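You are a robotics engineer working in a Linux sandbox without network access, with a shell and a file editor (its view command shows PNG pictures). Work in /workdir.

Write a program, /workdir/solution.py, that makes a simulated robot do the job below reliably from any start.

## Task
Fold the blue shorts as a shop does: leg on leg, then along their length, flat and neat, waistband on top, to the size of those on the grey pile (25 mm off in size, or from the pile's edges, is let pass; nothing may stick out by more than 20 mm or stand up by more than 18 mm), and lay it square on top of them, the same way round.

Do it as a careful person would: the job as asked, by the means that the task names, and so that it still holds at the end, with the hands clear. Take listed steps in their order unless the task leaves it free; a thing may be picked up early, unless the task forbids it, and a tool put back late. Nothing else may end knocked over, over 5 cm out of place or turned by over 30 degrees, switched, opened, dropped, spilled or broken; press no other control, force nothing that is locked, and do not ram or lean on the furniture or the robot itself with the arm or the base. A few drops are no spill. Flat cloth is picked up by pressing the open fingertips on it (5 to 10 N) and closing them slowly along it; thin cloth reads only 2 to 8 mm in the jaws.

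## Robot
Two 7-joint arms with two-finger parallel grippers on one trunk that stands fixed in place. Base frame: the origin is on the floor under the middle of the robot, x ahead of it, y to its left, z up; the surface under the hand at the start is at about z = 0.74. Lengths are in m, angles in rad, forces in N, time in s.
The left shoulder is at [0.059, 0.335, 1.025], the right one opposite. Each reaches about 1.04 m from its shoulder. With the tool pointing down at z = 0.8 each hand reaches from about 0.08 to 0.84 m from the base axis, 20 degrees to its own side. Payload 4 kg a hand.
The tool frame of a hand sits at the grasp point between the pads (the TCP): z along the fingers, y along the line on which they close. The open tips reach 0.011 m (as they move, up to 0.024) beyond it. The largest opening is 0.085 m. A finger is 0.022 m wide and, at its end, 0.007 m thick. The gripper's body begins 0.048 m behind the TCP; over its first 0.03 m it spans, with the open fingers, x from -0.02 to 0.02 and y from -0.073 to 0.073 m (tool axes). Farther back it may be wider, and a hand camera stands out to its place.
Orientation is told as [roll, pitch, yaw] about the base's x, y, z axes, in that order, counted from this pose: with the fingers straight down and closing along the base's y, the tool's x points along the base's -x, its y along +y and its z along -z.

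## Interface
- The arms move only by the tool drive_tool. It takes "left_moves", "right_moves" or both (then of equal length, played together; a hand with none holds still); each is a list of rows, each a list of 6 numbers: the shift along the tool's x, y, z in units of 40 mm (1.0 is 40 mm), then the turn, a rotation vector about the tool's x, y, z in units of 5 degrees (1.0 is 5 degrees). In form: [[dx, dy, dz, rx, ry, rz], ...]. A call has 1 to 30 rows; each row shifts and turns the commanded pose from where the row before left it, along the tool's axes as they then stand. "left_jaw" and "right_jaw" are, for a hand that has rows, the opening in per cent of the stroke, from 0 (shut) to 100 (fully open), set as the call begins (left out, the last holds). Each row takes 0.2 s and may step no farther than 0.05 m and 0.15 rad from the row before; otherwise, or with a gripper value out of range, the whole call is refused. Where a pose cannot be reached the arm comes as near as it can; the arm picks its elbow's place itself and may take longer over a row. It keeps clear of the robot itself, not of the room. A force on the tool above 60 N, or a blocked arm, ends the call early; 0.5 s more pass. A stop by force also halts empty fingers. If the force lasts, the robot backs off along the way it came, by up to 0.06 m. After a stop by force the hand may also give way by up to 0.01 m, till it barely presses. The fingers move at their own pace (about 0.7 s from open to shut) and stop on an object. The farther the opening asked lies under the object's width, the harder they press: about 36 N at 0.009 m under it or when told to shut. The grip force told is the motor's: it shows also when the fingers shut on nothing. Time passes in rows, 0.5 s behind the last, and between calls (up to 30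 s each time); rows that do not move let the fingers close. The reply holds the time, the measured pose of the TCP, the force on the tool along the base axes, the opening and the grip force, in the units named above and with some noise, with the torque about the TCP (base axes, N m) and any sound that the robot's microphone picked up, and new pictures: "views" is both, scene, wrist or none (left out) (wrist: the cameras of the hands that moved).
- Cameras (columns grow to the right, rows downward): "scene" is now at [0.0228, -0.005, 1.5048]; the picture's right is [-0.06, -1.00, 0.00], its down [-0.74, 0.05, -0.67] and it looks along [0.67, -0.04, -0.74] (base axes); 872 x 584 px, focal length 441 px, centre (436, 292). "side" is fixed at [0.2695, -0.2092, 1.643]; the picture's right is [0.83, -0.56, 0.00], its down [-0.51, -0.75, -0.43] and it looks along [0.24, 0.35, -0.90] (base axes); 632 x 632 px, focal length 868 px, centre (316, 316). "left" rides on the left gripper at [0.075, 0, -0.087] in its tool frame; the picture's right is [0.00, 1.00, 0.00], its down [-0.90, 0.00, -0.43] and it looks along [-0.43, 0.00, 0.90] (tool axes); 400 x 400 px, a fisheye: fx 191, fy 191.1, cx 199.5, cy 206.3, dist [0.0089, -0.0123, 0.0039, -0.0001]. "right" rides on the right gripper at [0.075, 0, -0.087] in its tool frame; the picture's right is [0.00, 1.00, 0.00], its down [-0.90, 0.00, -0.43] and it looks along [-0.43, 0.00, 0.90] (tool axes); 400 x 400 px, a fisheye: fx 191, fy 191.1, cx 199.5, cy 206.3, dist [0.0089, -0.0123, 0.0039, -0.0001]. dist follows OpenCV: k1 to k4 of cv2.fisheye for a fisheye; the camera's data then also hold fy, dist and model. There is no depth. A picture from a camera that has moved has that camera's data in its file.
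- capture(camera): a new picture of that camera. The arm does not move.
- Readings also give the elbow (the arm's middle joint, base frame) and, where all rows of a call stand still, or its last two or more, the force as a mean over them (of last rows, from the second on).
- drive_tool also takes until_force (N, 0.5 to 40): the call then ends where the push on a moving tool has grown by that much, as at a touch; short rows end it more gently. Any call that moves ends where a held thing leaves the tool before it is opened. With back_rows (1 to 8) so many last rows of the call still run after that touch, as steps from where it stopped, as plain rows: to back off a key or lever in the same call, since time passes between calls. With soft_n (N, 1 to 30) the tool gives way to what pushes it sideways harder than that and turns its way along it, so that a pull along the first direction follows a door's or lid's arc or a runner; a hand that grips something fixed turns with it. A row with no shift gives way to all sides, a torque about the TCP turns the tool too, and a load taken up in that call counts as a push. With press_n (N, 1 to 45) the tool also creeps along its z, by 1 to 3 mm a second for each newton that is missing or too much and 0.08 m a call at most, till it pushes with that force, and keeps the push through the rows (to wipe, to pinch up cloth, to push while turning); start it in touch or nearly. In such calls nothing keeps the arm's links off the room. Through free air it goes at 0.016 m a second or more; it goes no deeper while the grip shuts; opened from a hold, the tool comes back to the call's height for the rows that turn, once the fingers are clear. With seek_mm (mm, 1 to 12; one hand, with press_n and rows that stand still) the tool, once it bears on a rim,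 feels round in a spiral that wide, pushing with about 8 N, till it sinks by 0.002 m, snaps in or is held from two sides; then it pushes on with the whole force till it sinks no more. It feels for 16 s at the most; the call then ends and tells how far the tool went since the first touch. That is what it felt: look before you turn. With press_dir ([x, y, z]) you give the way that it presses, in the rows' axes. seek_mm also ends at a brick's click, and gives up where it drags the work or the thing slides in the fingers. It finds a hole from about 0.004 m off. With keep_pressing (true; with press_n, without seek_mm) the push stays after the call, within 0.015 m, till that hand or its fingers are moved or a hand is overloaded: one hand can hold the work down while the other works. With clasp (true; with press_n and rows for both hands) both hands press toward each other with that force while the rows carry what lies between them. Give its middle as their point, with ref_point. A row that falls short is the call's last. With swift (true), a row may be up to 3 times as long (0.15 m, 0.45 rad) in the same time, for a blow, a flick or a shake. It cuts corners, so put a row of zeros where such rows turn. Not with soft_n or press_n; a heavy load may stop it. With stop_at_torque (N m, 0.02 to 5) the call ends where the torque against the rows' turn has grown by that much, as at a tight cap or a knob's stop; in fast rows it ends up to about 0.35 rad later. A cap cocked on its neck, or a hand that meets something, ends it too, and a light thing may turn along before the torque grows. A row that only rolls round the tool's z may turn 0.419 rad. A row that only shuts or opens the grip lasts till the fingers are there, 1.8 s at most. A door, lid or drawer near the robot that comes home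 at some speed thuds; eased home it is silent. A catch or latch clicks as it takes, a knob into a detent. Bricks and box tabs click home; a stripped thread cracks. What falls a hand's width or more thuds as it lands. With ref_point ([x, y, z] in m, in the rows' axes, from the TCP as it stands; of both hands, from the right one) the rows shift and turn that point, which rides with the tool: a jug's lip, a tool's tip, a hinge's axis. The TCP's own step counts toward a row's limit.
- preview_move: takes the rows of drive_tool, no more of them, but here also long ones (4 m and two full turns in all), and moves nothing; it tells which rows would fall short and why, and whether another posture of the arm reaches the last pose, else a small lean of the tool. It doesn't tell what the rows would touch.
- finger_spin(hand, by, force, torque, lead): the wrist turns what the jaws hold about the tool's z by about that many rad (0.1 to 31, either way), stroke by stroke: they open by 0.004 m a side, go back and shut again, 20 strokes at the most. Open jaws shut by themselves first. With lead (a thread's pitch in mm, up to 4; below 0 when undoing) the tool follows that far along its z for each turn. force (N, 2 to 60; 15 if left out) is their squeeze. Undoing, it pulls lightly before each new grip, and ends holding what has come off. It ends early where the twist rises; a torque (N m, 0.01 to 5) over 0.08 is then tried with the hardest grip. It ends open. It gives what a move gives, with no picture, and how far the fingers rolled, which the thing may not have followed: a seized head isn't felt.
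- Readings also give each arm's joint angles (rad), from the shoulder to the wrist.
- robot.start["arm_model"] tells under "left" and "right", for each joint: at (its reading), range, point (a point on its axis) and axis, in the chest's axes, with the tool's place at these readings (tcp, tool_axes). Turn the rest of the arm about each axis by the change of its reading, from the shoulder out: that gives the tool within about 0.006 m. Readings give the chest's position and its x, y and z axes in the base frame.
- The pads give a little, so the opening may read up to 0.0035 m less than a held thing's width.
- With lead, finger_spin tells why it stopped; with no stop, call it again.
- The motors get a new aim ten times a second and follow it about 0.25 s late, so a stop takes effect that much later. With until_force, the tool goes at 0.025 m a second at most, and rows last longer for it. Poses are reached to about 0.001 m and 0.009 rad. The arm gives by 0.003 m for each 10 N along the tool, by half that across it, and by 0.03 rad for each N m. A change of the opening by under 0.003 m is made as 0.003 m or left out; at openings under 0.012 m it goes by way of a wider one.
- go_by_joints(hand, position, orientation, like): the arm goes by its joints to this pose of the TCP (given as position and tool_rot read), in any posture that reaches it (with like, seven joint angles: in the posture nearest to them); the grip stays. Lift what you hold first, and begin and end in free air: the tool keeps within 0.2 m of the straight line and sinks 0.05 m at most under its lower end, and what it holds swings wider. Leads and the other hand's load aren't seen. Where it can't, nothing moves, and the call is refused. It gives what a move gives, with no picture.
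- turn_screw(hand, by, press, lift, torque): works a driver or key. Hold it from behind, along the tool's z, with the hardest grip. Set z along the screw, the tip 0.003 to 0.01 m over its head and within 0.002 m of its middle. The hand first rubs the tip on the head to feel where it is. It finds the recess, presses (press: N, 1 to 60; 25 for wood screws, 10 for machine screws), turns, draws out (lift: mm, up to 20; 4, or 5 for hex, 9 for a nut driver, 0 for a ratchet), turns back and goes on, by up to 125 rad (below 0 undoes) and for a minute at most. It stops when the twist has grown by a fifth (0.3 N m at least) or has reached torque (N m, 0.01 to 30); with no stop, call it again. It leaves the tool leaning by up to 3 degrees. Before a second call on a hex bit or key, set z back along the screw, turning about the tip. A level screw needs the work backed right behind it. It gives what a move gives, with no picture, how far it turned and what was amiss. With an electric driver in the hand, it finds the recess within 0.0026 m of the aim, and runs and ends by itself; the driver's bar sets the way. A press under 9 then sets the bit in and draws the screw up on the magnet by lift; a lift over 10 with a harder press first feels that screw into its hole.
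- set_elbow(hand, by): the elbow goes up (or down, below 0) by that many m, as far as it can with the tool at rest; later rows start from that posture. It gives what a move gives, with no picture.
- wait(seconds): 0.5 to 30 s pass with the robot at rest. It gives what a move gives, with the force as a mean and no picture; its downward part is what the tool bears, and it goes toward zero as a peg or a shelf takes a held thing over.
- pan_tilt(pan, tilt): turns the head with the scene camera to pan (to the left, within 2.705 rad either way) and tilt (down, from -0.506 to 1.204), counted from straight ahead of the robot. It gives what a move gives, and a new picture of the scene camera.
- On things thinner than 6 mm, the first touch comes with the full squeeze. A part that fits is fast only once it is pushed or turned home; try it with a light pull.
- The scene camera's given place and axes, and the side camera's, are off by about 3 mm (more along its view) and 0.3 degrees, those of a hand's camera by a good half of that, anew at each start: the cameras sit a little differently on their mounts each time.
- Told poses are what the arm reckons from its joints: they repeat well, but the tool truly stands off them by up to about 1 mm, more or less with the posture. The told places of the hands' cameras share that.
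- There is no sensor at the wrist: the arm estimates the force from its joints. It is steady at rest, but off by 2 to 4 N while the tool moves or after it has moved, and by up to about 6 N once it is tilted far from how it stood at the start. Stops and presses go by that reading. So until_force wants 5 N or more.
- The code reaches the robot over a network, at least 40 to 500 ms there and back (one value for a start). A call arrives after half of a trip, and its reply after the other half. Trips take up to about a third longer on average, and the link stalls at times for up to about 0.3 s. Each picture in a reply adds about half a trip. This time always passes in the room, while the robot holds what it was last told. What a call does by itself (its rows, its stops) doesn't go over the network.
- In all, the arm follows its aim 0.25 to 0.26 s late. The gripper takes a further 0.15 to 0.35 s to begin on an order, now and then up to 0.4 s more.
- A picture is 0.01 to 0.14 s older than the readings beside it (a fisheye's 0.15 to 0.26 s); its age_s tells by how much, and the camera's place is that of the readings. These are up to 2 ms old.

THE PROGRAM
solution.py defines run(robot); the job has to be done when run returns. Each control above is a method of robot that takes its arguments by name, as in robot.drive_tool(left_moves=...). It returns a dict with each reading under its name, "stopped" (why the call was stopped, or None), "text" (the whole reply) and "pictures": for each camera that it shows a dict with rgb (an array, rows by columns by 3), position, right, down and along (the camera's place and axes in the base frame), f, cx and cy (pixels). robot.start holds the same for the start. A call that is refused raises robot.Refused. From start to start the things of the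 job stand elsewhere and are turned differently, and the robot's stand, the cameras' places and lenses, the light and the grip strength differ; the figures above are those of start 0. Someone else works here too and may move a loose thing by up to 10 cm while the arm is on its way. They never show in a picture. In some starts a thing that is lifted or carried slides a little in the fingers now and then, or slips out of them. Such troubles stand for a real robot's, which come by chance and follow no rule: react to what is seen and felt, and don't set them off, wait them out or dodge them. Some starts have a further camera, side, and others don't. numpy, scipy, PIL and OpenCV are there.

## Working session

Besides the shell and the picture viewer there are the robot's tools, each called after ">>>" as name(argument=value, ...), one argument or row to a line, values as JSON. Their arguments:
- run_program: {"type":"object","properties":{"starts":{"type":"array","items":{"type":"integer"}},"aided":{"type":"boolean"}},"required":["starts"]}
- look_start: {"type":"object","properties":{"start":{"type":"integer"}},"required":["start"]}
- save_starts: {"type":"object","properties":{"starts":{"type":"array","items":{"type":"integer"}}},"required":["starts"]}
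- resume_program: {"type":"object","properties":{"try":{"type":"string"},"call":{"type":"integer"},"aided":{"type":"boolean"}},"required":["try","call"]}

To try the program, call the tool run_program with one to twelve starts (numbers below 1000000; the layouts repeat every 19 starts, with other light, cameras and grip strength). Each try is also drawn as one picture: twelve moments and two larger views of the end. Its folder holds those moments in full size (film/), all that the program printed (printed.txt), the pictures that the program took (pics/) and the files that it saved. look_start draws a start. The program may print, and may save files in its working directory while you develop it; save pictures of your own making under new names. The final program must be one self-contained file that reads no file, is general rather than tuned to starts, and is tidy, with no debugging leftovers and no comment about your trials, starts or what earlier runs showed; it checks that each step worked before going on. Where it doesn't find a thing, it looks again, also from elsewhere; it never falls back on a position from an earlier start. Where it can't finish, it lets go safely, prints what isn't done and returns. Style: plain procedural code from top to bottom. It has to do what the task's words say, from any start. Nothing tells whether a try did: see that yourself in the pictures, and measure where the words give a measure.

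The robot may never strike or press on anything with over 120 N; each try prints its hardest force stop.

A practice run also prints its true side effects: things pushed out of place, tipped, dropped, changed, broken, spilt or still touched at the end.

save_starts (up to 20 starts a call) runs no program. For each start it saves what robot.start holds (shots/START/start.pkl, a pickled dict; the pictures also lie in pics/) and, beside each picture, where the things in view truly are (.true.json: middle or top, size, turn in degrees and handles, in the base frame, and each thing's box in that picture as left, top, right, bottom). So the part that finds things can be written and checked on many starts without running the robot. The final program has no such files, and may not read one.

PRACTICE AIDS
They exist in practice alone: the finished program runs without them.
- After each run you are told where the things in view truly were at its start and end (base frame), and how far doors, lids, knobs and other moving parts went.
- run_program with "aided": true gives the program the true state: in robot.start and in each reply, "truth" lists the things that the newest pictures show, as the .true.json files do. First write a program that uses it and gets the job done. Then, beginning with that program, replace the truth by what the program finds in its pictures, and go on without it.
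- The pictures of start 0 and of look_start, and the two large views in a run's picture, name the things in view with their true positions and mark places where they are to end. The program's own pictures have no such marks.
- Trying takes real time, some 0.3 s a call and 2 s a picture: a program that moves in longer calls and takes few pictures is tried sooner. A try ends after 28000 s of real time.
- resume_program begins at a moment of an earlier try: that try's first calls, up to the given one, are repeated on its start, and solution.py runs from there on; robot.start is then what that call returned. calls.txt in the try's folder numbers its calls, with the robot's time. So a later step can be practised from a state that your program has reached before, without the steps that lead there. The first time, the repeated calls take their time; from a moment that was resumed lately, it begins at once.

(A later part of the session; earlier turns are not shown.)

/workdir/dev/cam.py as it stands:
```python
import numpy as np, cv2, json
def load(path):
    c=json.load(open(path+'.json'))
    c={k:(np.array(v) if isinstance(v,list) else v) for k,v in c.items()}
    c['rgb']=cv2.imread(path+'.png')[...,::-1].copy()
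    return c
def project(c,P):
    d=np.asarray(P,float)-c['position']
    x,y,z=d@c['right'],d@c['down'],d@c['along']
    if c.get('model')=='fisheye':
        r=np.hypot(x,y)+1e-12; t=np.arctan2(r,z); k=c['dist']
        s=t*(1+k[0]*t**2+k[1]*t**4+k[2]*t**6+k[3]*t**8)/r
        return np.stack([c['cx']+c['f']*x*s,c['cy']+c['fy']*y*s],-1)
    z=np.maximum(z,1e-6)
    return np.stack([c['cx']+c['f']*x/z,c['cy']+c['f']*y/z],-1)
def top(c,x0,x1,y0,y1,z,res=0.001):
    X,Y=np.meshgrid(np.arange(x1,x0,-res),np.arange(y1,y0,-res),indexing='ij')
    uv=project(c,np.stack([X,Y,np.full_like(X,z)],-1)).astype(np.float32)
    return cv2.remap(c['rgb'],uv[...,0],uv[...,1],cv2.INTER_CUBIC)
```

```bash
cd /workdir; cat dev/t_ops.py; python3 dev/t_ops.py 034; for s in 123 142 146 124 143 128 133 131 127 150; do echo "== $s"; grep -E "LOST|NO |MISS|HALF|width|FOLDED|RESULT|BACK|END|PUSH|SHAKE|refused" runs/034_start$s/log.txt | cut -c1-200; done
```

```text
import re,sys,glob,ast,numpy as np
for d in sorted(sum([glob.glob('/workdir/runs/%s_start*'%r) for r in sys.argv[1:]],[])):
    out=[]; tips=[]
    for l in open(d+'/log.txt'):
        m=re.search(r'\] tip \[.*\] ([\d.]+)',l)
        if m: tips.append(m.group(1)[1:4])
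        if 'LOST' in l: tips.append('L')
        m=re.search(r'\|\s*([\d.]+)\|.*STATE (\d) (\d+) ([\d.]+) (\[.*\]) ([\d.]+) ([\d.]+)',l)
        if m:
            p=ast.literal_eval(m.group(5)); a=float(m.group(4)); c=float(m.group(6))
            k='F' if a>.19 and np.cos(p[2])>0 and c>.8 else 'A' if c>.6 and c+4*a>1.2 and np.cos(p[2])<0 else 'h' if c>.6 and c+4*a>1.2 else '.'
            out.append('%s %s%d/%d'%('d('+' '.join(tips)+')' if tips else '-',k,a*1000,c*100)); tips=[]; t=m.group(1)
        for tag in ('HALF','FOLDED','RESULT','END'):
            if '] '+tag in l: out.append(tag[0:3]+'@'+l.split('|')[1].strip().split('.')[0])
    print(d[14:].replace('start',''),' '.join(out))
034_117 - .50/39 d(.30 .40 .46) .141/47 - A159/99 - F219/99 HAL@183 FOL@213 RES@260
034_123 - .49/36 d(.29 .46 .53) .118/64 d(.49 .52) .122/50 - A165/96 - F217/99 - A164/98 - F221/99 HAL@327 HAL@348 FOL@374 RES@415 END@448
034_124 - .51/40 d(.35 .53) .103/52 d(.57) A179/99 - h188/88 - A159/93 - F197/96 - A155/97 - F209/99 - A157/99 - F216/98 - A158/93 - F224/99 HAL@407 HAL@430 FOL@479 FOL@503 FOL@515 FOL@526 END@555
034_125 - .50/40 d(.29 .41 .46) A143/77 - F226/99 HAL@166 FOL@196 RES@246
034_127 - .50/37 d(.32 .63) A181/99 - F227/98 HAL@166 FOL@194 RES@266
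034_128 - .51/40 d(.29 .47 .52) .139/46 - A164/99 - F213/99 - A161/97 - F219/99 - A169/99 - F197/80 - A167/99 - F199/95 - A160/88 - F221/98 - A156/72 - F226/98 HAL@473 FOL@502 RES@542
034_131 - .48/35 d(.27 .31 .47) .115/53 d(.49 .55) A169/98 - F218/99 HAL@288 FOL@322 RES@386
034_133 - .48/39 d(.35 .58) .94/53 d(.53 .41 .52) .140/47 - A146/98 - F216/99 - A161/99 - F218/99 - A162/99 - F218/99 - A164/99 - F220/99 HAL@431 FOL@464 RES@504 END@524
034_142 - .49/36 d(.33 .56) A159/83 - F223/99 - A170/99 - F224/99 HAL@216 d(L) .108/52 d(.54 .60) A189/99 - F229/99 END@372
034_143 - .52/40 d(.33 .45 .49) A145/74 END@182
034_146 - .50/37 d(.35 .56) A178/96 - F207/99 - A157/87 - F215/99 - A157/81 - F219/99 - A158/84 - F217/99 - A163/98 - F215/99 - A163/76 - F214/99 - A158/87 - F221/99 - A157/98 END@527
034_150 - .48/36 d(.29 .59) A171/99 - F215/99 HAL@166 FOL@197 RES@235
== 123
[7| 24.6|  34] PUSH left [0.599, -0.184, 0.181] [0.612, -0.335, -0.009] [0.588, -0.011, 0.759, 0.099, -0.541, -1.39] [0.633, -0.164, 0.759, -0.005, -0.55, -1.58]
[14| 40.0|  68] BACK [-0.002, 0.002] 0.012 0.327 0.043
[142|327.9|2148] HALF [0.404, 0.179, 0.032] 0.931 0.111 [[-0.003, -0.298], [0.471, 0.001]]
[142|327.9|2148] width 0.28 -0.064
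[149|339.6|2242] LOST fold_length Lost('the fingers did not catch all layers')
[154|348.1|2298] HALF [0.41, 0.178, 0.031] 0.897 0.109 [[0.001, -0.295], [0.466, 0.004]]
[154|348.1|2298] width 0.285 -0.055
[167|374.8|2505] FOLDED [0.833, 0.033, 0.013] 0.701 0.068 [0.287, 0.291]
[183|415.6|2787] RESULT [-0.005, -0.01] 0.01 0.801 0.07 [[-0.005, 0.009], [-0.001, -0.014]]
[188|427.5|2802] LOST inspect Spoiled('the shorts do not lie square on the pile')
[192|433.2|2808] PUSH right [0.61, -0.333, 0.002] [0.599, -0.184, 0.181] [0.597, -0.498, 0.759, 0.052, 0.548, 1.477] [0.615, -0.348, 0.759, -0.047, 0.548, 1.656]
[198|446.1|2849] BACK [-0.004, -0.006] 0.022 0.796 0.07
[199|448.1|2851] END
== 142
[7| 25.8|  32] PUSH left [0.598, -0.177, 0.188] [0.612, -0.33, 0.0] [0.585, -0.005, 0.759, 0.103, -0.54, -1.383] [0.632, -0.158, 0.759, 0.0, -0.55, -1.571]
[14| 42.6|  71] BACK [-0.001, 0.009] 0.018 0.323 0.043
[91|216.9|1267] HALF [0.413, 0.195, 0.053] 0.981 0.109 [[-0.008, -0.293], [0.465, 0.004]]
[91|216.9|1267] width 0.27 -0.083
[91|216.9|1267] LOST fold_length Spoiled('the side seam has flopped over')
[143|340.8|1966] LOST fold_legs Lost('stopped in row 23 (right hand): the held thing left the tool; the commanded pose is now the measured one')
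[148|348.4|2012] LOST fold_legs Spoiled('the shorts do not lie flat')
[152|353.6|2017] PUSH right [0.611, -0.321, 0.018] [0.598, -0.177, 0.188] [0.6, -0.486, 0.759, 0.043, 0.548, 1.493] [0.615, -0.341, 0.759, -0.051, 0.548, 1.663]
[159|369.9|2058] BACK [0.0, 0.008] -0.008 0.376 0.079
[160|372.9|2061] END
== 146
[7| 25.6|  33] PUSH left [0.652, -0.089, 0.096] [0.665, -0.324, 0.009] [0.656, 0.083, 0.759, 0.053, -0.547, -1.474] [0.683, -0.152, 0.759, 0.005, -0.55, -1.562]
[14| 42.1|  61] BACK [0.001, 0.005] -0.001 0.301 0.034
[224|500.4|3105] LOST spread Hopeless('the shorts would not lie flat')
[228|507.1|3111] PUSH right [0.666, -0.319, 0.008] [0.652, -0.089, 0.096] [0.654, -0.484, 0.759, 0.048, 0.548, 1.483] [0.655, -0.254, 0.759, -0.0, 0.55, 1.571]
[235|524.5|3149] BACK [-0.001, 0.007] 0.014 0.48 0.112
[236|527.0|3152] END
== 124
[172|407.6|2630] HALF [0.497, 0.121, -0.099] 0.882 0.118 [[-0.008, -0.305], [0.479, 0.003]]
[172|407.6|2630] width 0.314 0.006
[179|420.2|2698] LOST fold_length Lost('the fingers did not catch all layers')
[184|430.8|2747] HALF [0.504, 0.125, -0.116] 0.894 0.115 [[-0.006, -0.301], [0.47, 0.004]]
[184|430.8|2747] width 0.314 0.014
[199|479.8|2953] FOLDED [0.957, -0.075, -0.308] 0.706 0.073 [0.3, 0.312]
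[200|481.9|2957] PUSH right [0.715, -0.601, -0.096] [0.694, -0.46, 0.384] [0.684, -0.758, 0.766, 0.228, 0.013, -1.763] [0.74, -0.613, 0.764, 0.18, 0.053, -1.283]
[204|493.9|2979] NO SWEEP POSE 0.7 {'left': array([0.84962436, 0.081013  , 0.74      ]), 'right': array([ 0.78183765, -0.13189703,  0.74      ])} -0.308 0.179 {'left': 0.6, 'right': -0.15}
[204|493.9|2979] NO SWEEP POSE 0.718 {'left': array([0.84962436, 0.081013  , 0.74      ]), 'right': array([ 0.78183765, -0.13189703,  0.74      ])} -0.308 0.179 {'left': 0.6, 'right': -0.15}
[204|493.9|2979] LOST lay_on_pile Lost('out of reach')
[210|503.8|2993] FOLDED [0.959, -0.075, -0.307] 0.708 0.073 [0.301, 0.314]
[211|506.0|2996] NO SWEEP POSE 0.7 {'left': array([0.85047568, 0.08167357, 0.74      ]), 'right': array([ 0.783104  , -0.13107114,  0.74      ])} -0.307 0.179 {'left': 0.6, 'right': -0.15}
[211|506.0|2996] NO SWEEP POSE 0.718 {'left': array([0.85047568, 0.08167357, 0.74      ]), 'right': array([ 0.783104  , -0.13107114,  0.74      ])} -0.307 0.179 {'left': 0.6, 'right': -0.15}
[211|506.0|2996] LOST lay_on_pile Lost('out of reach')
[217|515.3|3008] FOLDED [0.958, -0.075, -0.31] 0.707 0.073 [0.3, 0.313]
[218|517.5|3012] NO SWEEP POSE 0.7 {'left': array([0.85065729, 0.08136489, 0.74      ]), 'right': array([ 0.78244495, -0.13139933,  0.74      ])} -0.31 0.179 {'left': 0.6, 'right': -0.15}
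[218|517.5|3012] NO SWEEP POSE 0.718 {'left': array([0.85065729, 0.08136489, 0.74      ]), 'right': array([ 0.78244495, -0.13139933,  0.74      ])} -0.31 0.179 {'left': 0.6, 'right': -0.15}
[218|517.5|3012] LOST lay_on_pile Lost('out of reach')
[224|526.4|3022] FOLDED [0.959, -0.076, -0.307] 0.705 0.073 [0.301, 0.312]
[225|528.5|3025] NO SWEEP POSE 0.7 {'left': array([0.85089146, 0.0801811 , 0.74      ]), 'right': array([ 0.78391814, -0.13133699,  0.74      ])} -0.307 0.179 {'left': 0.6, 'right': -0.15}
[225|528.5|3025] NO SWEEP POSE 0.718 {'left': array([0.85089146, 0.0801811 , 0.74      ]), 'right': array([ 0.78391814, -0.13133699,  0.74      ])} -0.307 0.179 {'left': 0.6, 'right': -0.15}
[225|528.5|3025] LOST lay_on_pile Lost('out of reach')
[229|535.5|3030] PUSH right [0.715, -0.453, 0.25] [0.715, -0.601, -0.096] [0.692, -0.282, 0.759, 0.136, -0.533, -1.321] [0.751, -0.432, 0.762, 0.007, -0.556, -1.667]
[236|553.2|3052] BACK [-0.005, 0.001] 0.02 0.401 0.046
[237|555.9|3054] END
== 143
[55|152.7|1109] LOST spread Lost('stopped in row 4 (right hand): the arm was blocked; the commanded pose is now the measured one')
[59|158.7|1148] LOST spread Lost('stopped in row 3 (left hand): the arm was blocked; the commanded pose is now the measured one')
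[63|164.6|1196] LOST spread Lost('stopped in row 3 (right hand): the arm was blocked; the commanded pose is now the measured one')
[67|170.5|1238] LOST spread Lost('stopped in row 3 (left hand): the arm was blocked; the commanded pose is now the measured one')
[73|182.5|1267] END
== 128
[205|473.3|3013] HALF [0.441, 0.136, -0.055] 0.739 0.123 [[-0.002, -0.3], [0.493, 0.003]]
[205|473.3|3013] width 0.312 0.019
[218|502.1|3146] FOLDED [0.863, -0.035, -0.058] 0.865 0.071 [0.273, 0.308]
[235|542.8|3443] RESULT [0.001, -0.001] 0.033 0.856 0.07 [[0.004, 0.01], [-0.009, -0.006]]
== 133
[178|431.5|2822] HALF [0.398, 0.082, 0.02] 0.953 0.108 [[-0.006, -0.299], [0.461, 0.003]]
[178|431.5|2822] width 0.271 -0.093
[191|464.6|3031] FOLDED [0.81, -0.076, -0.063] 0.862 0.067 [0.268, 0.29]
[207|504.7|3278] RESULT [0.006, -0.004] 0.078 0.789 0.068 [[0.007, 0.014], [-0.007, -0.014]]
[212|517.5|3295] LOST inspect Spoiled('the shorts do not lie square on the pile')
[216|524.2|3303] END
== 131
[7| 27.8|  35] PUSH left [0.481, -0.108, -0.397] [0.437, -0.33, 0.0] [0.566, 0.042, 0.759, -0.213, -0.507, -1.968] [0.457, -0.158, 0.759, 0.0, -0.55, -1.571]
[14| 47.5|  65] BACK [0.0, 0.006] -0.02 0.247 0.022
[107|288.8|1836] HALF [0.398, 0.187, 0.048] 0.982 0.11 [[-0.006, -0.301], [0.46, -0.002]]
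[107|288.8|1836] width 0.29 -0.035
[120|322.4|2041] FOLDED [0.818, 0.054, 0.054] 0.795 0.07 [0.282, 0.304]
[134|362.0|2386] posture refused
[138|386.9|2416] RESULT [-0.003, 0.003] 0.013 0.902 0.07 [[0.001, 0.013], [-0.005, 0.0]]
[143|399.5|2431] PUSH right [0.437, -0.324, -0.018] [0.481, -0.108, -0.397] [0.42, -0.489, 0.759, 0.063, 0.546, 1.457] [0.406, -0.255, 0.761, 0.202, 0.47, 1.078]
[149|416.0|2493] BACK [-0.004, 0.02] 0.01 0.899 0.071
== 127
[7| 23.9|  30] PUSH left [0.653, -0.095, 0.095] [0.663, -0.336, -0.009] [0.656, 0.078, 0.759, 0.052, -0.548, -1.475] [0.684, -0.164, 0.76, 0.019, -0.569, -1.58]
[14| 41.9|  56] BACK [0.001, 0.005] 0.021 0.303 0.034
[68|166.6| 949] HALF [0.406, 0.174, 0.005] 0.983 0.116 [[-0.009, -0.302], [0.466, 0.004]]
[68|166.6| 949] width 0.3 -0.034
[81|194.5|1155] FOLDED [0.814, 0.033, -0.041] 0.885 0.069 [0.269, 0.305]
[96|248.1|1466] posture refused
[97|249.4|1468] posture refused
[101|266.9|1486] RESULT [0.006, -0.004] 0.052 0.883 0.071 [[0.007, 0.01], [-0.006, -0.01]]
[106|277.2|1497] PUSH right [0.663, -0.33, 0.012] [0.653, -0.095, 0.095] [0.651, -0.495, 0.759, 0.046, 0.548, 1.487] [0.655, -0.26, 0.759, 0.0, 0.55, 1.57]
[112|293.9|1557] BACK [0.009, 0.007] 0.041 0.867 0.071
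== 150
[7| 25.6|  33] PUSH left [0.485, -0.106, -0.389] [0.441, -0.33, 0.0] [0.569, 0.045, 0.759, -0.209, -0.509, -1.96] [0.461, -0.158, 0.759, 0.0, -0.55, -1.571]
[14| 42.5|  61] BACK [-0.002, 0.002] -0.025 0.254 0.022
[67|166.5| 977] HALF [0.399, 0.185, 0.008] 0.988 0.112 [[-0.004, -0.3], [0.46, 0.002]]
[67|166.5| 977] width 0.302 -0.011
[80|197.6|1219] FOLDED [0.826, 0.038, 0.003] 0.761 0.071 [0.284, 0.316]
[96|235.6|1545] RESULT [-0.007, 0.008] 0.057 0.911 0.072 [[-0.007, 0.013], [-0.006, 0.016]]
[101|247.8|1560] PUSH right [0.439, -0.328, -0.025] [0.485, -0.106, -0.389] [0.421, -0.492, 0.759, 0.066, 0.546, 1.45] [0.411, -0.253, 0.761, 0.198, 0.472, 1.086]
[107|263.8|1631] BACK [-0.007, 0.022] 0.057 0.897 0.072
```

View /workdir/runs/034_start143/film.png

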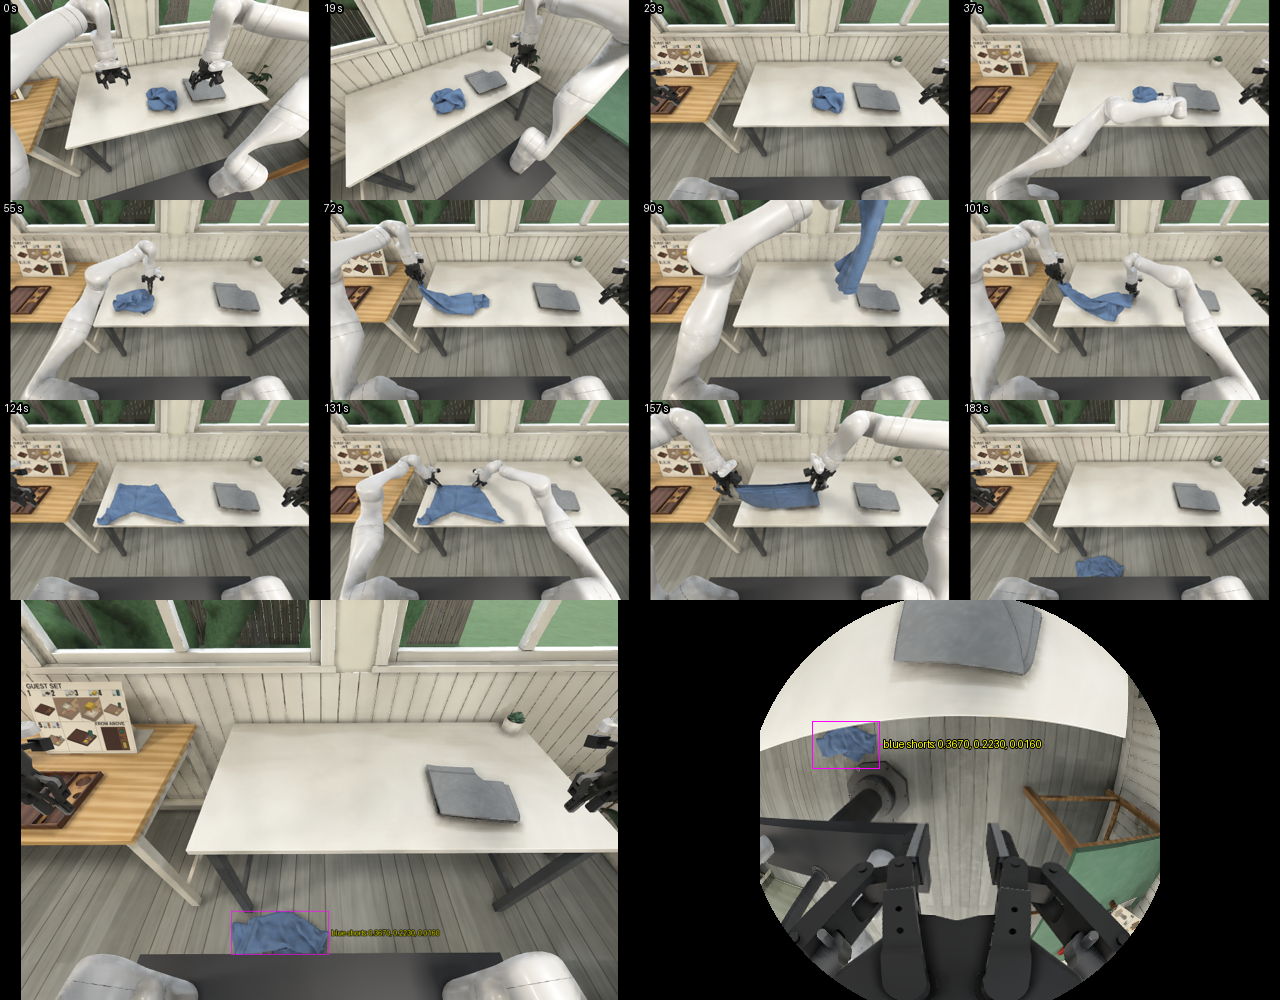

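```bash
cd /workdir; awk -F'[[|]' '$2>=42' runs/034_start143/log.txt | grep -v -E "PIC|TRUTH" | cut -c1-330
```

```text
[42|119.0| 888]   drive 1 left_ja=47 right_j=47  ('l', [0.506, 0.405, 0.789, 0.0, 0.0, -0.379], [-0.5, -0.2, -1.1], 0.0404, [-0.8, -1.0, -0.3]) ('r', [0.506, -0.16, 0.789, 0.0, 0.0, -1.072], [0.4, -0.9, -1.2], 0.04, [-0.0, -0.6, -2.0])
[43|120.5| 899]   drive 2   ('l', [0.506, 0.405, 0.879, 0.0, 0.0, -0.379], [-0.2, -0.3, 0.4], 0.0404, [-0.8, -1.2, -0.2]) ('r', [0.506, -0.16, 0.879, 0.0, 0.0, -1.072], [-0.3, -0.1, 1.6], 0.04, [-0.1, -0.7, -1.9])
[44|124.0| 906]   drive 6 swift=True  ('l', [0.38, 0.57, 1.08, 0.0, 0.0, 0.0], [-0.4, 0.6, -1.3], 0.0404, [-1.5, -1.4, 0.1]) ('r', [0.38, -0.57, 1.08, 0.0, 0.0, 0.0], [-0.7, -0.3, 0.8], 0.04, [-1.5, -1.4, 0.1])
[45|124.0| 908] STATE 1 0 0.145 [0.855, 0.18, 3.157] 0.741 0.326
[46|127.9| 913]   drive 10 views=wrist left_ja=47 right_j=47 swift=True  ('l', [0.869, 0.354, 0.855, 0.431, -0.418, -0.77], [0.1, -1.4, -0.3], 0.0404, [-0.4, -1.3, 0.8]) ('r', [0.856, 0.025, 0.854, 0.473, 0.488, 0.801], [0.2, -0.2, -2.3], 0.04, [0.1, -1.1, 0.2])
[46|127.9| 914] pinch ('left', [0.876, 0.356], [0.843, 0.349]) ('right', [0.864, 0.025], [0.846, 0.026])
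[47|130.0| 920]   drive 3   ('l', [0.839, 0.345, 0.77, 0.316, -0.306, -0.77], [0.3, -0.8, 5.3], 0.0404, [-0.4, -1.2, 0.7]) ('r', [0.839, 0.027, 0.77, 0.418, 0.431, 0.801], [2.4, -0.5, 2.8], 0.0404, [0.1, -1.1, 0.2])
[48|131.3| 930]   drive 2 press_n=7  ('l', [0.84, 0.344, 0.767, 0.306, -0.306, -0.776], [-0.4, -1.0, 6.6], 0.0404, [-0.4, -1.2, 0.7]) ('r', [0.84, 0.027, 0.766, 0.418, 0.429, 0.792], [-0.3, -0.1, 6.3], 0.0404, [0.1, -1.1, 0.2])
[49|133.1| 944]   drive 1 press_n=7 left_ja=0 right_j=0  ('l', [0.841, 0.342, 0.769, 0.31, -0.31, -0.777], [-0.9, -0.5, 7.3], 0.002, [-0.4, -1.2, 0.7]) ('r', [0.839, 0.03, 0.767, 0.423, 0.429, 0.795], [-1.8, 2.0, 7.2], 0.0028, [0.1, -1.1, 0.2])
[50|137.9| 983]   drive 17 swift=True  ('l', [0.966, 0.262, 1.267, 1.286, -0.104, -1.57], [0.0, -4.0, -0.2], 0.002, [-0.2, -1.1, 0.9]) ('r', [0.967, -0.023, 1.261, 1.447, 0.497, 1.573], [0.7, -0.2, -3.6], 0.0028, [0.1, -0.7, 0.1])
[50|137.9| 983] HANG 1.26 0.47
[51|139.4| 992]   drive 3   ('l', [0.966, 0.276, 1.267, 1.287, -0.083, -1.57], [-1.1, -9.2, -0.3], 0.002, [-0.2, -1.1, 0.9]) ('r', [0.967, -0.038, 1.262, 1.426, 0.467, 1.573], [3.2, 7.8, -2.9], 0.0028, [0.1, -0.7, 0.3])
[52|145.7|1052]   drive 18 swift=True  ('l', [0.52, 0.275, 0.784, 0.0, 0.0, -2.363], [0.6, -11.0, 0.0], 0.002, [-0.5, -1.2, 1.3]) ('r', [0.52, -0.03, 0.784, 0.0, 0.0, 2.351], [1.6, 9.8, 1.6], 0.0028, [0.1, -1.1, 1.1])
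[53|149.0|1079]   drive 1 left_ja=47 right_j=47  ('l', [0.521, 0.264, 0.782, 0.006, -0.028, -2.357], [-1.5, 0.4, 0.0], 0.04, [-0.5, -1.2, 1.3]) ('r', [0.52, -0.03, 0.784, 0.0, 0.0, 2.351], [0.9, -1.2, -0.1], 0.0396, [0.1, -1.1, 1.1])
[54|151.0|1093]   drive 5   ('l', [0.496, 0.309, 0.872, 0.006, -0.028, -2.357], [0.1, -0.7, -2.1], 0.04, [-0.7, -1.4, 1.4]) ('r', [0.494, -0.074, 0.874, 0.0, 0.0, 2.351], [0.8, -1.1, 0.5], 0.0396, [-0.1, -1.2, 1.1])
[55|152.7|1109]   drive 10 swift=True stopped in row 4 (right hand): the arm was blocked; the commanded pose is now the measured one ('l', [0.483, 0.332, 0.959, 0.036, -0.067, -1.941], [2.5, -6.3, -2.2], 0.0408, [-0.9, -1.4, 1.2]) ('r', [0.513, -0.06, 0.975, 0.148, 0.332, 1.942], [0.0, 10.4, -2.0], 0.04, [-0.3, -1.3, 0.9])
[55|152.7|1109] LOST spread Lost('stopped in row 4 (right hand): the arm was blocked; the commanded pose is now the measured one')
[57|155.8|1127]   drive 1 left_ja=47 right_j=47  ('l', [0.483, 0.332, 0.959, 0.036, -0.067, -1.941], [1.0, -8.7, -1.6], 0.0408, [-0.9, -1.4, 1.2]) ('r', [0.513, -0.06, 0.975, 0.148, 0.332, 1.942], [1.8, 9.7, -1.2], 0.04, [-0.3, -1.3, 0.9])
[58|157.1|1136]   drive 2   ('l', [0.482, 0.335, 1.048, 0.036, -0.067, -1.941], [0.9, -18.2, -1.3], 0.0412, [-0.9, -1.5, 1.3]) ('r', [0.507, -0.073, 1.063, 0.148, 0.332, 1.942], [1.5, 17.0, -1.3], 0.04, [-0.4, -1.4, 1.0])
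[59|158.7|1148]   drive 9 swift=True stopped in row 3 (left hand): the arm was blocked; the commanded pose is now the measured one ('l', [0.412, 0.254, 1.082, -0.147, -0.398, -1.652], [-0.9, -13.7, 0.2], 0.0404, [-1.0, -1.5, 1.1]) ('r', [0.471, -0.126, 1.072, 0.097, 0.358, 1.657], [-2.6, 4.9, -0.7], 0.0396, [-0.6, -1.5, 0.8])
[59|158.7|1148] LOST spread Lost('stopped in row 3 (left hand): the arm was blocked; the commanded pose is now the measured one')
[61|161.7|1172]   drive 1 left_ja=47 right_j=47  ('l', [0.412, 0.254, 1.082, -0.147, -0.398, -1.652], [1.4, -10.5, -1.6], 0.0404, [-1.0, -1.5, 1.1]) ('r', [0.471, -0.126, 1.072, 0.097, 0.358, 1.657], [-0.6, 10.8, -1.0], 0.0396, [-0.6, -1.5, 0.8])
[62|163.1|1182]   drive 2   ('l', [0.418, 0.269, 1.169, -0.147, -0.398, -1.652], [3.7, -23.5, -2.6], 0.0404, [-0.9, -1.5, 1.1]) ('r', [0.462, -0.13, 1.163, 0.097, 0.369, 1.673], [-3.1, 24.4, -1.3], 0.0392, [-0.6, -1.5, 0.9])
[63|164.6|1196]   drive 8 swift=True stopped in row 3 (right hand): the arm was blocked; the commanded pose is now the measured one ('l', [0.389, 0.256, 1.18, -0.198, -0.521, -1.438], [-0.3, -4.5, 0.8], 0.04, [-1.0, -1.5, 1.0]) ('r', [0.4, -0.137, 1.178, -0.08, 0.547, 1.407], [-1.1, 5.4, 1.1], 0.0396, [-0.9, -1.6, 0.8])
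[63|164.6|1196] LOST spread Lost('stopped in row 3 (right hand): the arm was blocked; the commanded pose is now the measured one')
[65|167.6|1217]   drive 1 left_ja=47 right_j=47  ('l', [0.389, 0.256, 1.18, -0.198, -0.521, -1.438], [0.7, -4.6, -0.9], 0.04, [-1.0, -1.5, 1.0]) ('r', [0.4, -0.137, 1.178, -0.08, 0.547, 1.407], [1.0, 6.7, -2.2], 0.0396, [-0.9, -1.6, 0.8])
[66|169.0|1226]   drive 2   ('l', [0.391, 0.264, 1.266, -0.118, -0.541, -1.463], [0.9, -26.3, -0.5], 0.0396, [-1.0, -1.5, 1.0]) ('r', [0.398, -0.145, 1.264, -0.082, 0.559, 1.425], [0.6, 26.4, -0.7], 0.0388, [-0.8, -1.6, 0.7])
[67|170.5|1238]   drive 8 swift=True stopped in row 3 (left hand): the arm was blocked; the commanded pose is now the measured one ('l', [0.359, 0.237, 1.283, -0.203, -0.726, -1.335], [-8.2, -20.5, 19.6], 0.04, [-1.1, -1.4, 0.9]) ('r', [0.366, -0.177, 1.259, -0.153, 0.611, 1.221], [-2.9, 11.4, 3.4], 0.0396, [-1.0, -1.6, 0.7])
[67|170.5|1238] LOST spread Lost('stopped in row 3 (left hand): the arm was blocked; the commanded pose is now the measured one')
[69|173.5|1259]   drive 1 left_ja=47 right_j=47  ('l', [0.365, 0.248, 1.276, -0.184, -0.701, -1.303], [0.5, 1.1, -0.3], 0.04, [-1.1, -1.4, 0.9]) ('r', [0.366, -0.177, 1.259, -0.153, 0.611, 1.221], [1.4, -1.1, 0.1], 0.0396, [-1.0, -1.6, 0.7])
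[70|174.9|1260]   drive 2   ('l', [0.368, 0.277, 1.354, -0.004, -0.848, -1.303], [1.4, -0.1, 1.0], 0.04, [-1.3, -1.5, 1.0]) ('r', [0.37, -0.201, 1.341, -0.072, 0.651, 1.221], [0.0, -0.4, -2.9], 0.0396, [-1.0, -1.5, 0.6])
[71|178.2|1263]   drive 8 swift=True  ('l', [0.38, 0.57, 1.08, 0.0, 0.0, 0.0], [-0.1, 0.1, -0.8], 0.04, [-1.3, -0.9, 0.4]) ('r', [0.384, -0.559, 1.073, -0.005, 0.028, 0.015], [-2.5, -1.6, -0.5], 0.0396, [-1.4, -1.1, 0.3])
[72|180.1|1265] posture left [0.38, 0.57, 1.08, 0.0, 0.0, -0.004] [-1.459, 0.466, -1.267, 1.48, 0.443, 1.517, 0.204]
[73|182.5|1267] posture right [0.38, -0.57, 1.08, -0.003, 0.002, 0.0] [-1.454, 0.469, -1.264, 1.475, 0.445, 1.524, 0.199]
[73|182.5|1267] END
```

```bash
cd /workdir; for s in 146 133 128 124 123 142; do echo "== $s"; grep -E "STATE| leg |HANG" runs/034_start$s/log.txt | cut -c1-150; done
```

```text
== 146
[16| 44.7|  65] STATE 0 0 0.05 [0.563, 0.153, 0.622] 0.378 0.401
[21| 59.5| 217] HANG 1.46 0.7
[31| 79.2| 406] HANG 1.46 0.7
[38| 95.7| 585] HANG 1.24 0.55
[45|108.1| 699] STATE 1 0 0.178 [0.699, 0.157, 3.258] 0.967 0.336
[50|120.5| 794] HANG 1.26 0.555
[56|134.4| 897] STATE 0 1 0.207 [0.397, 0.2, 0.027] 0.995 0.396
[56|134.4| 897] leg 1 [0.428, 0.283] [0.47, 0.078] 0.417 0.302
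[56|134.4| 897] leg -1 [0.356, 0.284] [0.42, 0.07] 0.431 0.495
[61|144.7| 961] HANG 1.24 0.55
[69|158.6|1039] STATE 0 1 0.157 [0.712, 0.143, 2.981] 0.872 0.346
[74|170.6|1118] HANG 1.26 0.555
[80|184.9|1211] STATE 0 2 0.215 [0.396, 0.204, 0.034] 0.998 0.379
[80|184.9|1211] leg 1 [0.449, 0.288] [0.476, 0.074] 0.345 0.321
[80|184.9|1211] leg -1 [0.385, 0.275] [0.457, 0.084] 0.509 0.475
[85|197.0|1290] HANG 1.24 0.55
[93|210.9|1383] STATE 0 2 0.157 [0.694, 0.171, 3.058] 0.817 0.345
[98|223.1|1454] HANG 1.26 0.555
[104|237.0|1542] STATE 0 3 0.219 [0.392, 0.21, 0.044] 0.996 0.372
[104|237.0|1542] leg 1 [0.454, 0.27] [0.48, 0.067] 0.436 0.344
[104|237.0|1542] leg -1 [0.395, 0.278] [0.465, 0.054] 0.49 0.329
[109|252.2|1654] HANG 1.24 0.55
[117|266.3|1728] STATE 0 3 0.158 [0.696, 0.175, 3.059] 0.848 0.342
[122|277.7|1794] HANG 1.26 0.555
[128|291.9|1881] STATE 0 4 0.217 [0.393, 0.207, 0.063] 0.998 0.381
[128|291.9|1881] leg 1 [0.438, 0.271] [0.449, 0.066] 0.448 0.388
[128|291.9|1881] leg -1 [0.478, 0.241] [0.46, 0.06] 0.309 0.414
[133|304.0|1940] HANG 1.24 0.55
[142|320.3|2042] STATE 0 4 0.163 [0.712, 0.218, 3.228] 0.986 0.332
[147|332.7|2120] HANG 1.26 0.555
[153|345.9|2225] STATE 0 5 0.215 [0.396, 0.203, 0.099] 0.998 0.387
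[153|345.9|2225] leg 1 [0.444, 0.262] [0.463, 0.068] 0.49 0.333
[153|345.9|2225] leg -1 [0.434, 0.285] [0.424, 0.045] 0.436 0.393
[158|357.5|2290] HANG 1.24 0.55
[166|373.7|2401] STATE 0 5 0.163 [0.716, 0.222, 3.153] 0.763 0.327
[171|385.0|2477] HANG 1.26 0.555
[177|398.7|2541] STATE 0 6 0.214 [0.401, 0.203, 0.102] 0.995 0.39
[177|398.7|2541] leg 1 [0.419, 0.258] [0.463, 0.068] 0.475 0.325
[177|398.7|2541] leg -1 [0.436, 0.284] [0.443, 0.046] 0.452 0.384
[182|410.2|2601] HANG 1.24 0.55
[190|424.7|2686] STATE 0 6 0.158 [0.7, 0.212, 3.2] 0.87 0.362
[195|436.3|2748] HANG 1.26 0.555
[201|450.8|2825] STATE 0 7 0.221 [0.393, 0.203, 0.074] 0.996 0.404
[201|450.8|2825] leg 1 [0.451, 0.259] [0.469, 0.064] 0.468 0.325
[201|450.8|2825] leg -1 [0.438, 0.279] [0.461, 0.05] 0.462 0.326
[206|463.1|2887] HANG 1.24 0.55
[215|478.3|2968] STATE 0 7 0.157 [0.701, 0.205, 3.152] 0.988 0.357
[220|489.6|3047] HANG 1.26 0.555
== 133
[6| 18.4|  26] STATE 0 0 0.048 [0.633, -0.06, 2.376] 0.399 0.46
[11| 37.8| 169] HANG 1.46 0.7
[21| 60.0| 359] HANG 1.46 0.7
[28| 77.1| 517] HANG 1.24 0.55
[35| 89.4| 612] STATE 1 0 0.094 [0.686, 0.049, 3.048] 0.537 0.365
[40|102.7| 703] HANG 1.46 0.7
[50|124.5| 875] HANG 1.46 0.7
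[60|148.2|1082] HANG 1.46 0.7
[67|165.6|1229] HANG 1.24 0.55
[74|179.2|1327] STATE 1 0 0.14 [0.719, 0.126, 3.191] 0.472 0.519
[79|194.6|1413] HANG 1.24 0.55
[86|206.8|1500] STATE 0 0 0.146 [0.68, 0.113, 3.188] 0.988 0.286
[91|219.3|1581] HANG 1.26 0.57
[97|233.7|1670] STATE 0 1 0.216 [0.388, 0.092, 0.007] 0.997 0.414
[97|233.7|1670] leg 1 [0.456, 0.25] [0.468, 0.067] 0.375 0.277
[97|233.7|1670] leg -1 [0.453, 0.275] [0.471, 0.066] 0.392 0.33
[102|250.9|1757] HANG 1.24 0.55
[110|265.1|1859] STATE 0 1 0.161 [0.712, 0.107, 3.146] 0.994 0.377
[115|278.8|1927] HANG 1.26 0.57
[121|292.9|2034] STATE 0 2 0.218 [0.384, 0.093, -0.006] 0.998 0.378
[121|292.9|2034] leg 1 [0.47, 0.26] [0.468, 0.065] 0.343 0.282
[121|292.9|2034] leg -1 [0.447, 0.29] [0.472, 0.059] 0.324 0.305
[126|308.1|2130] HANG 1.24 0.55
[133|321.3|2236] STATE 0 2 0.162 [0.716, 0.1, 3.113] 0.995 0.328
[138|334.0|2326] HANG 1.26 0.57
[144|348.1|2422] STATE 0 3 0.218 [0.394, 0.095, 0.02] 0.998 0.367
[144|348.1|2422] leg 1 [0.456, 0.276] [0.468, 0.065] 0.441 0.285
[144|348.1|2422] leg -1 [0.456, 0.28] [0.462, 0.05] 0.385 0.323
[149|362.9|2484] HANG 1.24 0.55
[157|380.0|2571] STATE 0 3 0.164 [0.734, 0.08, 3.098] 0.995 0.333
[162|392.8|2643] HANG 1.26 0.57
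[168|407.0|2720] STATE 0 4 0.22 [0.384, 0.091, 0.023] 0.996 0.396
[168|407.0|2720] leg 1 [0.466, 0.276] [0.468, 0.051] 0.395 0.282
[168|407.0|2720] leg -1 [0.462, 0.277] [0.464, 0.047] 0.389 0.307
[169|407.0|2721] leg 1 [0.465, 0.277] [0.468, 0.051] 0.393 0.28
[169|407.0|2722] leg -1 [0.462, 0.277] [0.464, 0.048] 0.389 0.31
[178|431.5|2822] leg -1 [0.454, 0.301] [0.445, 0.039] 0.249 0.361
== 128
[6| 19.6|  27] STATE 0 0 0.051 [0.764, -0.157, 2.336] 0.404 0.448
[11| 37.0| 179] HANG 1.46 0.7
[21| 57.8| 386] HANG 1.46 0.7
[31| 78.3| 564] HANG 1.46 0.7
[38| 96.2| 726] HANG 1.24 0.55
[45|107.8| 811] STATE 1 0 0.139 [0.446, 0.086, -0.008] 0.462 0.565
[50|123.7| 936] HANG 1.24 0.55
[57|135.6|1022] STATE 0 0 0.164 [0.813, 0.156, 3.129] 0.999 0.342
[62|148.2|1099] HANG 1.26 0.525
[68|163.4|1205] STATE 0 1 0.213 [0.447, 0.132, 0.051] 0.992 0.401
[68|163.4|1205] leg 1 [0.456, 0.305] [0.43, 0.053] 0.249 0.402
[68|163.4|1205] leg -1 [0.407, 0.284] [0.431, 0.054] 0.371 0.439
[73|175.8|1284] HANG 1.24 0.55
[80|188.2|1369] STATE 0 1 0.161 [0.773, 0.123, 3.112] 0.97 0.318
[85|201.0|1435] HANG 1.26 0.525
[92|218.2|1517] STATE 0 2 0.219 [0.438, 0.137, 0.06] 0.99 0.358
[92|218.2|1517] leg 1 [0.461, 0.272] [0.456, 0.061] 0.333 0.318
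[92|218.2|1517] leg -1 [0.476, 0.283] [0.475, 0.06] 0.309 0.357
[97|232.3|1599] HANG 1.24 0.55
[104|245.4|1686] STATE 0 2 0.169 [0.823, 0.158, 3.194] 0.991 0.333
[109|257.9|1746] HANG 1.26 0.52
[117|280.0|1852] STATE 0 3 0.197 [0.437, 0.151, 0.018] 0.804 0.394
[122|292.7|1914] HANG 1.24 0.55
[131|308.5|2033] STATE 0 3 0.167 [0.798, 0.186, 3.242] 0.991 0.38
[136|320.8|2109] HANG 1.26 0.52
[142|335.2|2222] STATE 0 4 0.199 [0.433, 0.134, 0.097] 0.952 0.377
[147|346.8|2298] HANG 1.24 0.55
[154|358.2|2403] STATE 0 4 0.16 [0.78, 0.161, 3.191] 0.888 0.361
[159|371.1|2473] HANG 1.26 0.525
[166|389.3|2547] STATE 0 5 0.221 [0.441, 0.138, 0.001] 0.986 0.385
[166|389.3|2547] leg 1 [0.469, 0.256] [0.474, 0.056] 0.441 0.323
[166|389.3|2547] leg -1 [0.453, 0.224] [0.479, 0.053] 0.497 0.345
[171|402.2|2615] HANG 1.24 0.55
[182|421.9|2719] STATE 0 5 0.156 [0.736, 0.148, 3.263] 0.725 0.446
[187|434.4|2778] HANG 1.26 0.51
[195|450.9|2875] STATE 0 6 0.226 [0.439, 0.139, 0.023] 0.987 0.406
[195|450.9|2875] leg 1 [0.463, 0.276] [0.471, 0.061] 0.448 0.329
[195|450.9|2875] leg -1 [0.482, 0.277] [0.471, 0.057] 0.349 0.37
[196|450.9|2877] leg 1 [0.464, 0.276] [0.471, 0.061] 0.446 0.329
[196|450.9|2877] leg -1 [0.482, 0.277] [0.471, 0.058] 0.349 0.37
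[205|473.3|3013] leg -1 [0.459, 0.284] [0.471, 0.02] 0.399 0.367
== 124
[6| 17.6|  26] STATE 0 0 0.051 [0.547, -0.264, -0.381] 0.403 0.375
[11| 35.4| 163] HANG 1.46 0.7
[21| 54.9| 336] HANG 1.46 0.7
[28| 74.7| 532] HANG 1.24 0.53
[35| 85.9| 631] STATE 1 0 0.103 [0.679, 0.001, 2.504] 0.524 0.344
[40| 98.5| 717] HANG 1.46 0.7
[47|121.1| 907] HANG 1.24 0.53
[54|134.6| 988] STATE 1 0 0.179 [0.902, 0.16, 3.237] 0.995 0.335
[59|148.3|1073] HANG 1.26 0.485
[65|163.0|1179] STATE 0 1 0.188 [0.479, 0.129, -0.129] 0.882 0.38
[70|175.7|1263] HANG 1.24 0.53
[77|187.3|1346] STATE 0 1 0.159 [0.844, 0.056, 3.003] 0.93 0.319
[82|200.3|1414] HANG 1.26 0.485
[89|217.9|1506] STATE 0 2 0.197 [0.489, 0.124, -0.075] 0.967 0.38
[94|229.8|1596] HANG 1.24 0.53
[102|243.7|1678] STATE 0 2 0.155 [0.82, 0.071, 3.056] 0.977 0.334
[107|256.6|1739] HANG 1.26 0.485
[113|272.0|1836] STATE 0 3 0.209 [0.492, 0.119, -0.053] 0.99 0.397
[113|272.0|1836] leg 1 [0.419, 0.293] [0.446, 0.051] 0.298 0.353
[113|272.0|1836] leg -1 [0.429, 0.245] [0.468, 0.074] 0.46 0.319
[118|284.0|1899] HANG 1.24 0.53
[126|299.1|2012] STATE 0 3 0.157 [0.82, 0.137, 3.193] 0.99 0.342
[131|310.9|2087] HANG 1.26 0.485
[138|328.1|2188] STATE 0 4 0.216 [0.496, 0.125, -0.039] 0.988 0.384
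[138|328.1|2188] leg 1 [0.417, 0.3] [0.455, 0.063] 0.284 0.366
[138|328.1|2188] leg -1 [0.47, 0.258] [0.484, 0.059] 0.313 0.248
[143|341.0|2255] HANG 1.24 0.53
[151|355.4|2374] STATE 0 4 0.158 [0.816, 0.143, 3.243] 0.933 0.351
[156|368.6|2450] HANG 1.26 0.485
[162|384.5|2524] STATE 0 5 0.224 [0.496, 0.125, -0.053] 0.991 0.37
[162|384.5|2524] leg 1 [0.456, 0.304] [0.468, 0.062] 0.314 0.359
[162|384.5|2524] leg -1 [0.482, 0.26] [0.483, 0.052] 0.278 0.264
[163|384.5|2526] leg 1 [0.456, 0.304] [0.469, 0.062] 0.312 0.345
[163|384.5|2526] leg -1 [0.482, 0.26] [0.485, 0.051] 0.279 0.249
[172|407.6|2630] leg -1 [0.45, 0.308] [0.465, 0.051] 0.274 0.357
[184|430.8|2747] leg -1 [0.438, 0.303] [0.453, 0.044] 0.28 0.351
== 123
[16| 42.5|  72] STATE 0 0 0.049 [0.539, 0.039, 0.538] 0.368 0.398
[21| 53.9| 172] HANG 1.46 0.7
[31| 76.2| 383] HANG 1.46 0.7
[41|100.2| 616] HANG 1.46 0.7
[48|119.4| 786] HANG 1.24 0.55
[55|131.7| 884] STATE 1 0 0.118 [0.659, 0.124, 2.996] 0.645 0.414
[60|147.4| 997] HANG 1.46 0.7
[70|169.4|1185] HANG 1.46 0.7
[77|186.2|1332] HANG 1.24 0.55
[85|202.2|1418] STATE 1 0 0.122 [0.587, 0.304, 3.452] 0.508 0.52
[90|216.7|1506] HANG 1.24 0.55
[97|229.1|1577] STATE 0 0 0.165 [0.763, 0.181, 3.144] 0.964 0.358
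[102|240.7|1648] HANG 1.26 0.56
[108|254.3|1726] STATE 0 1 0.217 [0.405, 0.187, 0.015] 0.996 0.379
[108|254.3|1726] leg 1 [0.46, 0.289] [0.462, 0.047] 0.356 0.313
[108|254.3|1726] leg -1 [0.458, 0.273] [0.461, 0.073] 0.423 0.343
[113|267.1|1785] HANG 1.24 0.55
[121|281.8|1869] STATE 0 1 0.164 [0.757, 0.19, 3.142] 0.987 0.351
[126|293.6|1927] HANG 1.26 0.56
[132|308.0|2025] STATE 0 2 0.221 [0.407, 0.19, 0.025] 0.996 0.379
[132|308.0|2025] leg 1 [0.467, 0.289] [0.467, 0.05] 0.336 0.304
[132|308.0|2025] leg -1 [0.472, 0.284] [0.456, 0.047] 0.321 0.309
[133|308.0|2027] leg 1 [0.467, 0.289] [0.466, 0.05] 0.336 0.308
[133|308.0|2027] leg -1 [0.471, 0.285] [0.458, 0.046] 0.321 0.294
[142|327.9|2148] leg -1 [0.429, 0.297] [0.452, 0.03] 0.37 0.296
[154|348.1|2298] leg -1 [0.427, 0.293] [0.444, 0.028] 0.367 0.307
== 142
[16| 44.5|  75] STATE 0 0 0.049 [0.541, 0.04, 0.542] 0.367 0.399
[21| 56.2| 171] HANG 1.46 0.7
[31| 77.1| 352] HANG 1.46 0.7
[38| 95.7| 533] HANG 1.24 0.55
[46|111.9| 633] STATE 1 0 0.159 [0.713, 0.093, 2.777] 0.836 0.338
[51|124.9| 722] HANG 1.26 0.555
[57|138.7| 814] STATE 0 1 0.223 [0.406, 0.204, 0.0] 0.998 0.374
[57|138.7| 814] leg 1 [0.467, 0.298] [0.471, 0.069] 0.335 0.278
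[57|138.7| 814] leg -1 [0.475, 0.26] [0.469, 0.049] 0.314 0.259
[62|152.3| 894] HANG 1.24 0.55
[70|167.9| 978] STATE 0 1 0.17 [0.766, 0.18, 3.12] 0.993 0.322
[75|181.1|1049] HANG 1.26 0.555
[81|195.5|1146] STATE 0 2 0.224 [0.405, 0.204, 0.039] 0.999 0.401
[81|195.5|1146] leg 1 [0.474, 0.299] [0.472, 0.059] 0.309 0.296
[81|195.5|1146] leg -1 [0.466, 0.283] [0.467, 0.047] 0.289 0.26
[82|195.5|1148] leg 1 [0.474, 0.299] [0.473, 0.059] 0.308 0.288
[82|195.5|1148] leg -1 [0.469, 0.282] [0.467, 0.047] 0.277 0.255
[91|216.9|1267] leg -1 [0.454, 0.295] [0.468, 0.045] 0.274 0.255
[97|225.3|1277] STATE 0 2 0.108 [0.883, 0.005, 3.387] 0.522 0.282
[102|239.3|1357] HANG 1.46 0.7
[112|264.7|1522] HANG 1.46 0.7
[119|282.7|1656] HANG 1.24 0.55
[126|294.7|1715] STATE 1 2 0.189 [0.822, 0.231, 3.199] 0.992 0.362
[131|307.3|1784] HANG 1.26 0.555
[137|320.9|1858] STATE 0 3 0.229 [0.407, 0.199, -0.016] 0.994 0.392
[137|320.9|1858] leg 1 [0.49, 0.299] [0.476, 0.06] 0.198 0.346
[137|320.9|1858] leg -1 [0.479, 0.306] [0.478, 0.066] 0.239 0.319
[138|320.9|1859] leg 1 [0.49, 0.3] [0.476, 0.06] 0.197 0.346
[138|320.9|1859] leg -1 [0.479, 0.306] [0.478, 0.067] 0.24 0.318
```

```bash
cd /workdir; PX=400 COLS=5 HALF=0.36 python3 dev/stage.py 034 STATE scene 0 146
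```

```text
(no output)
```

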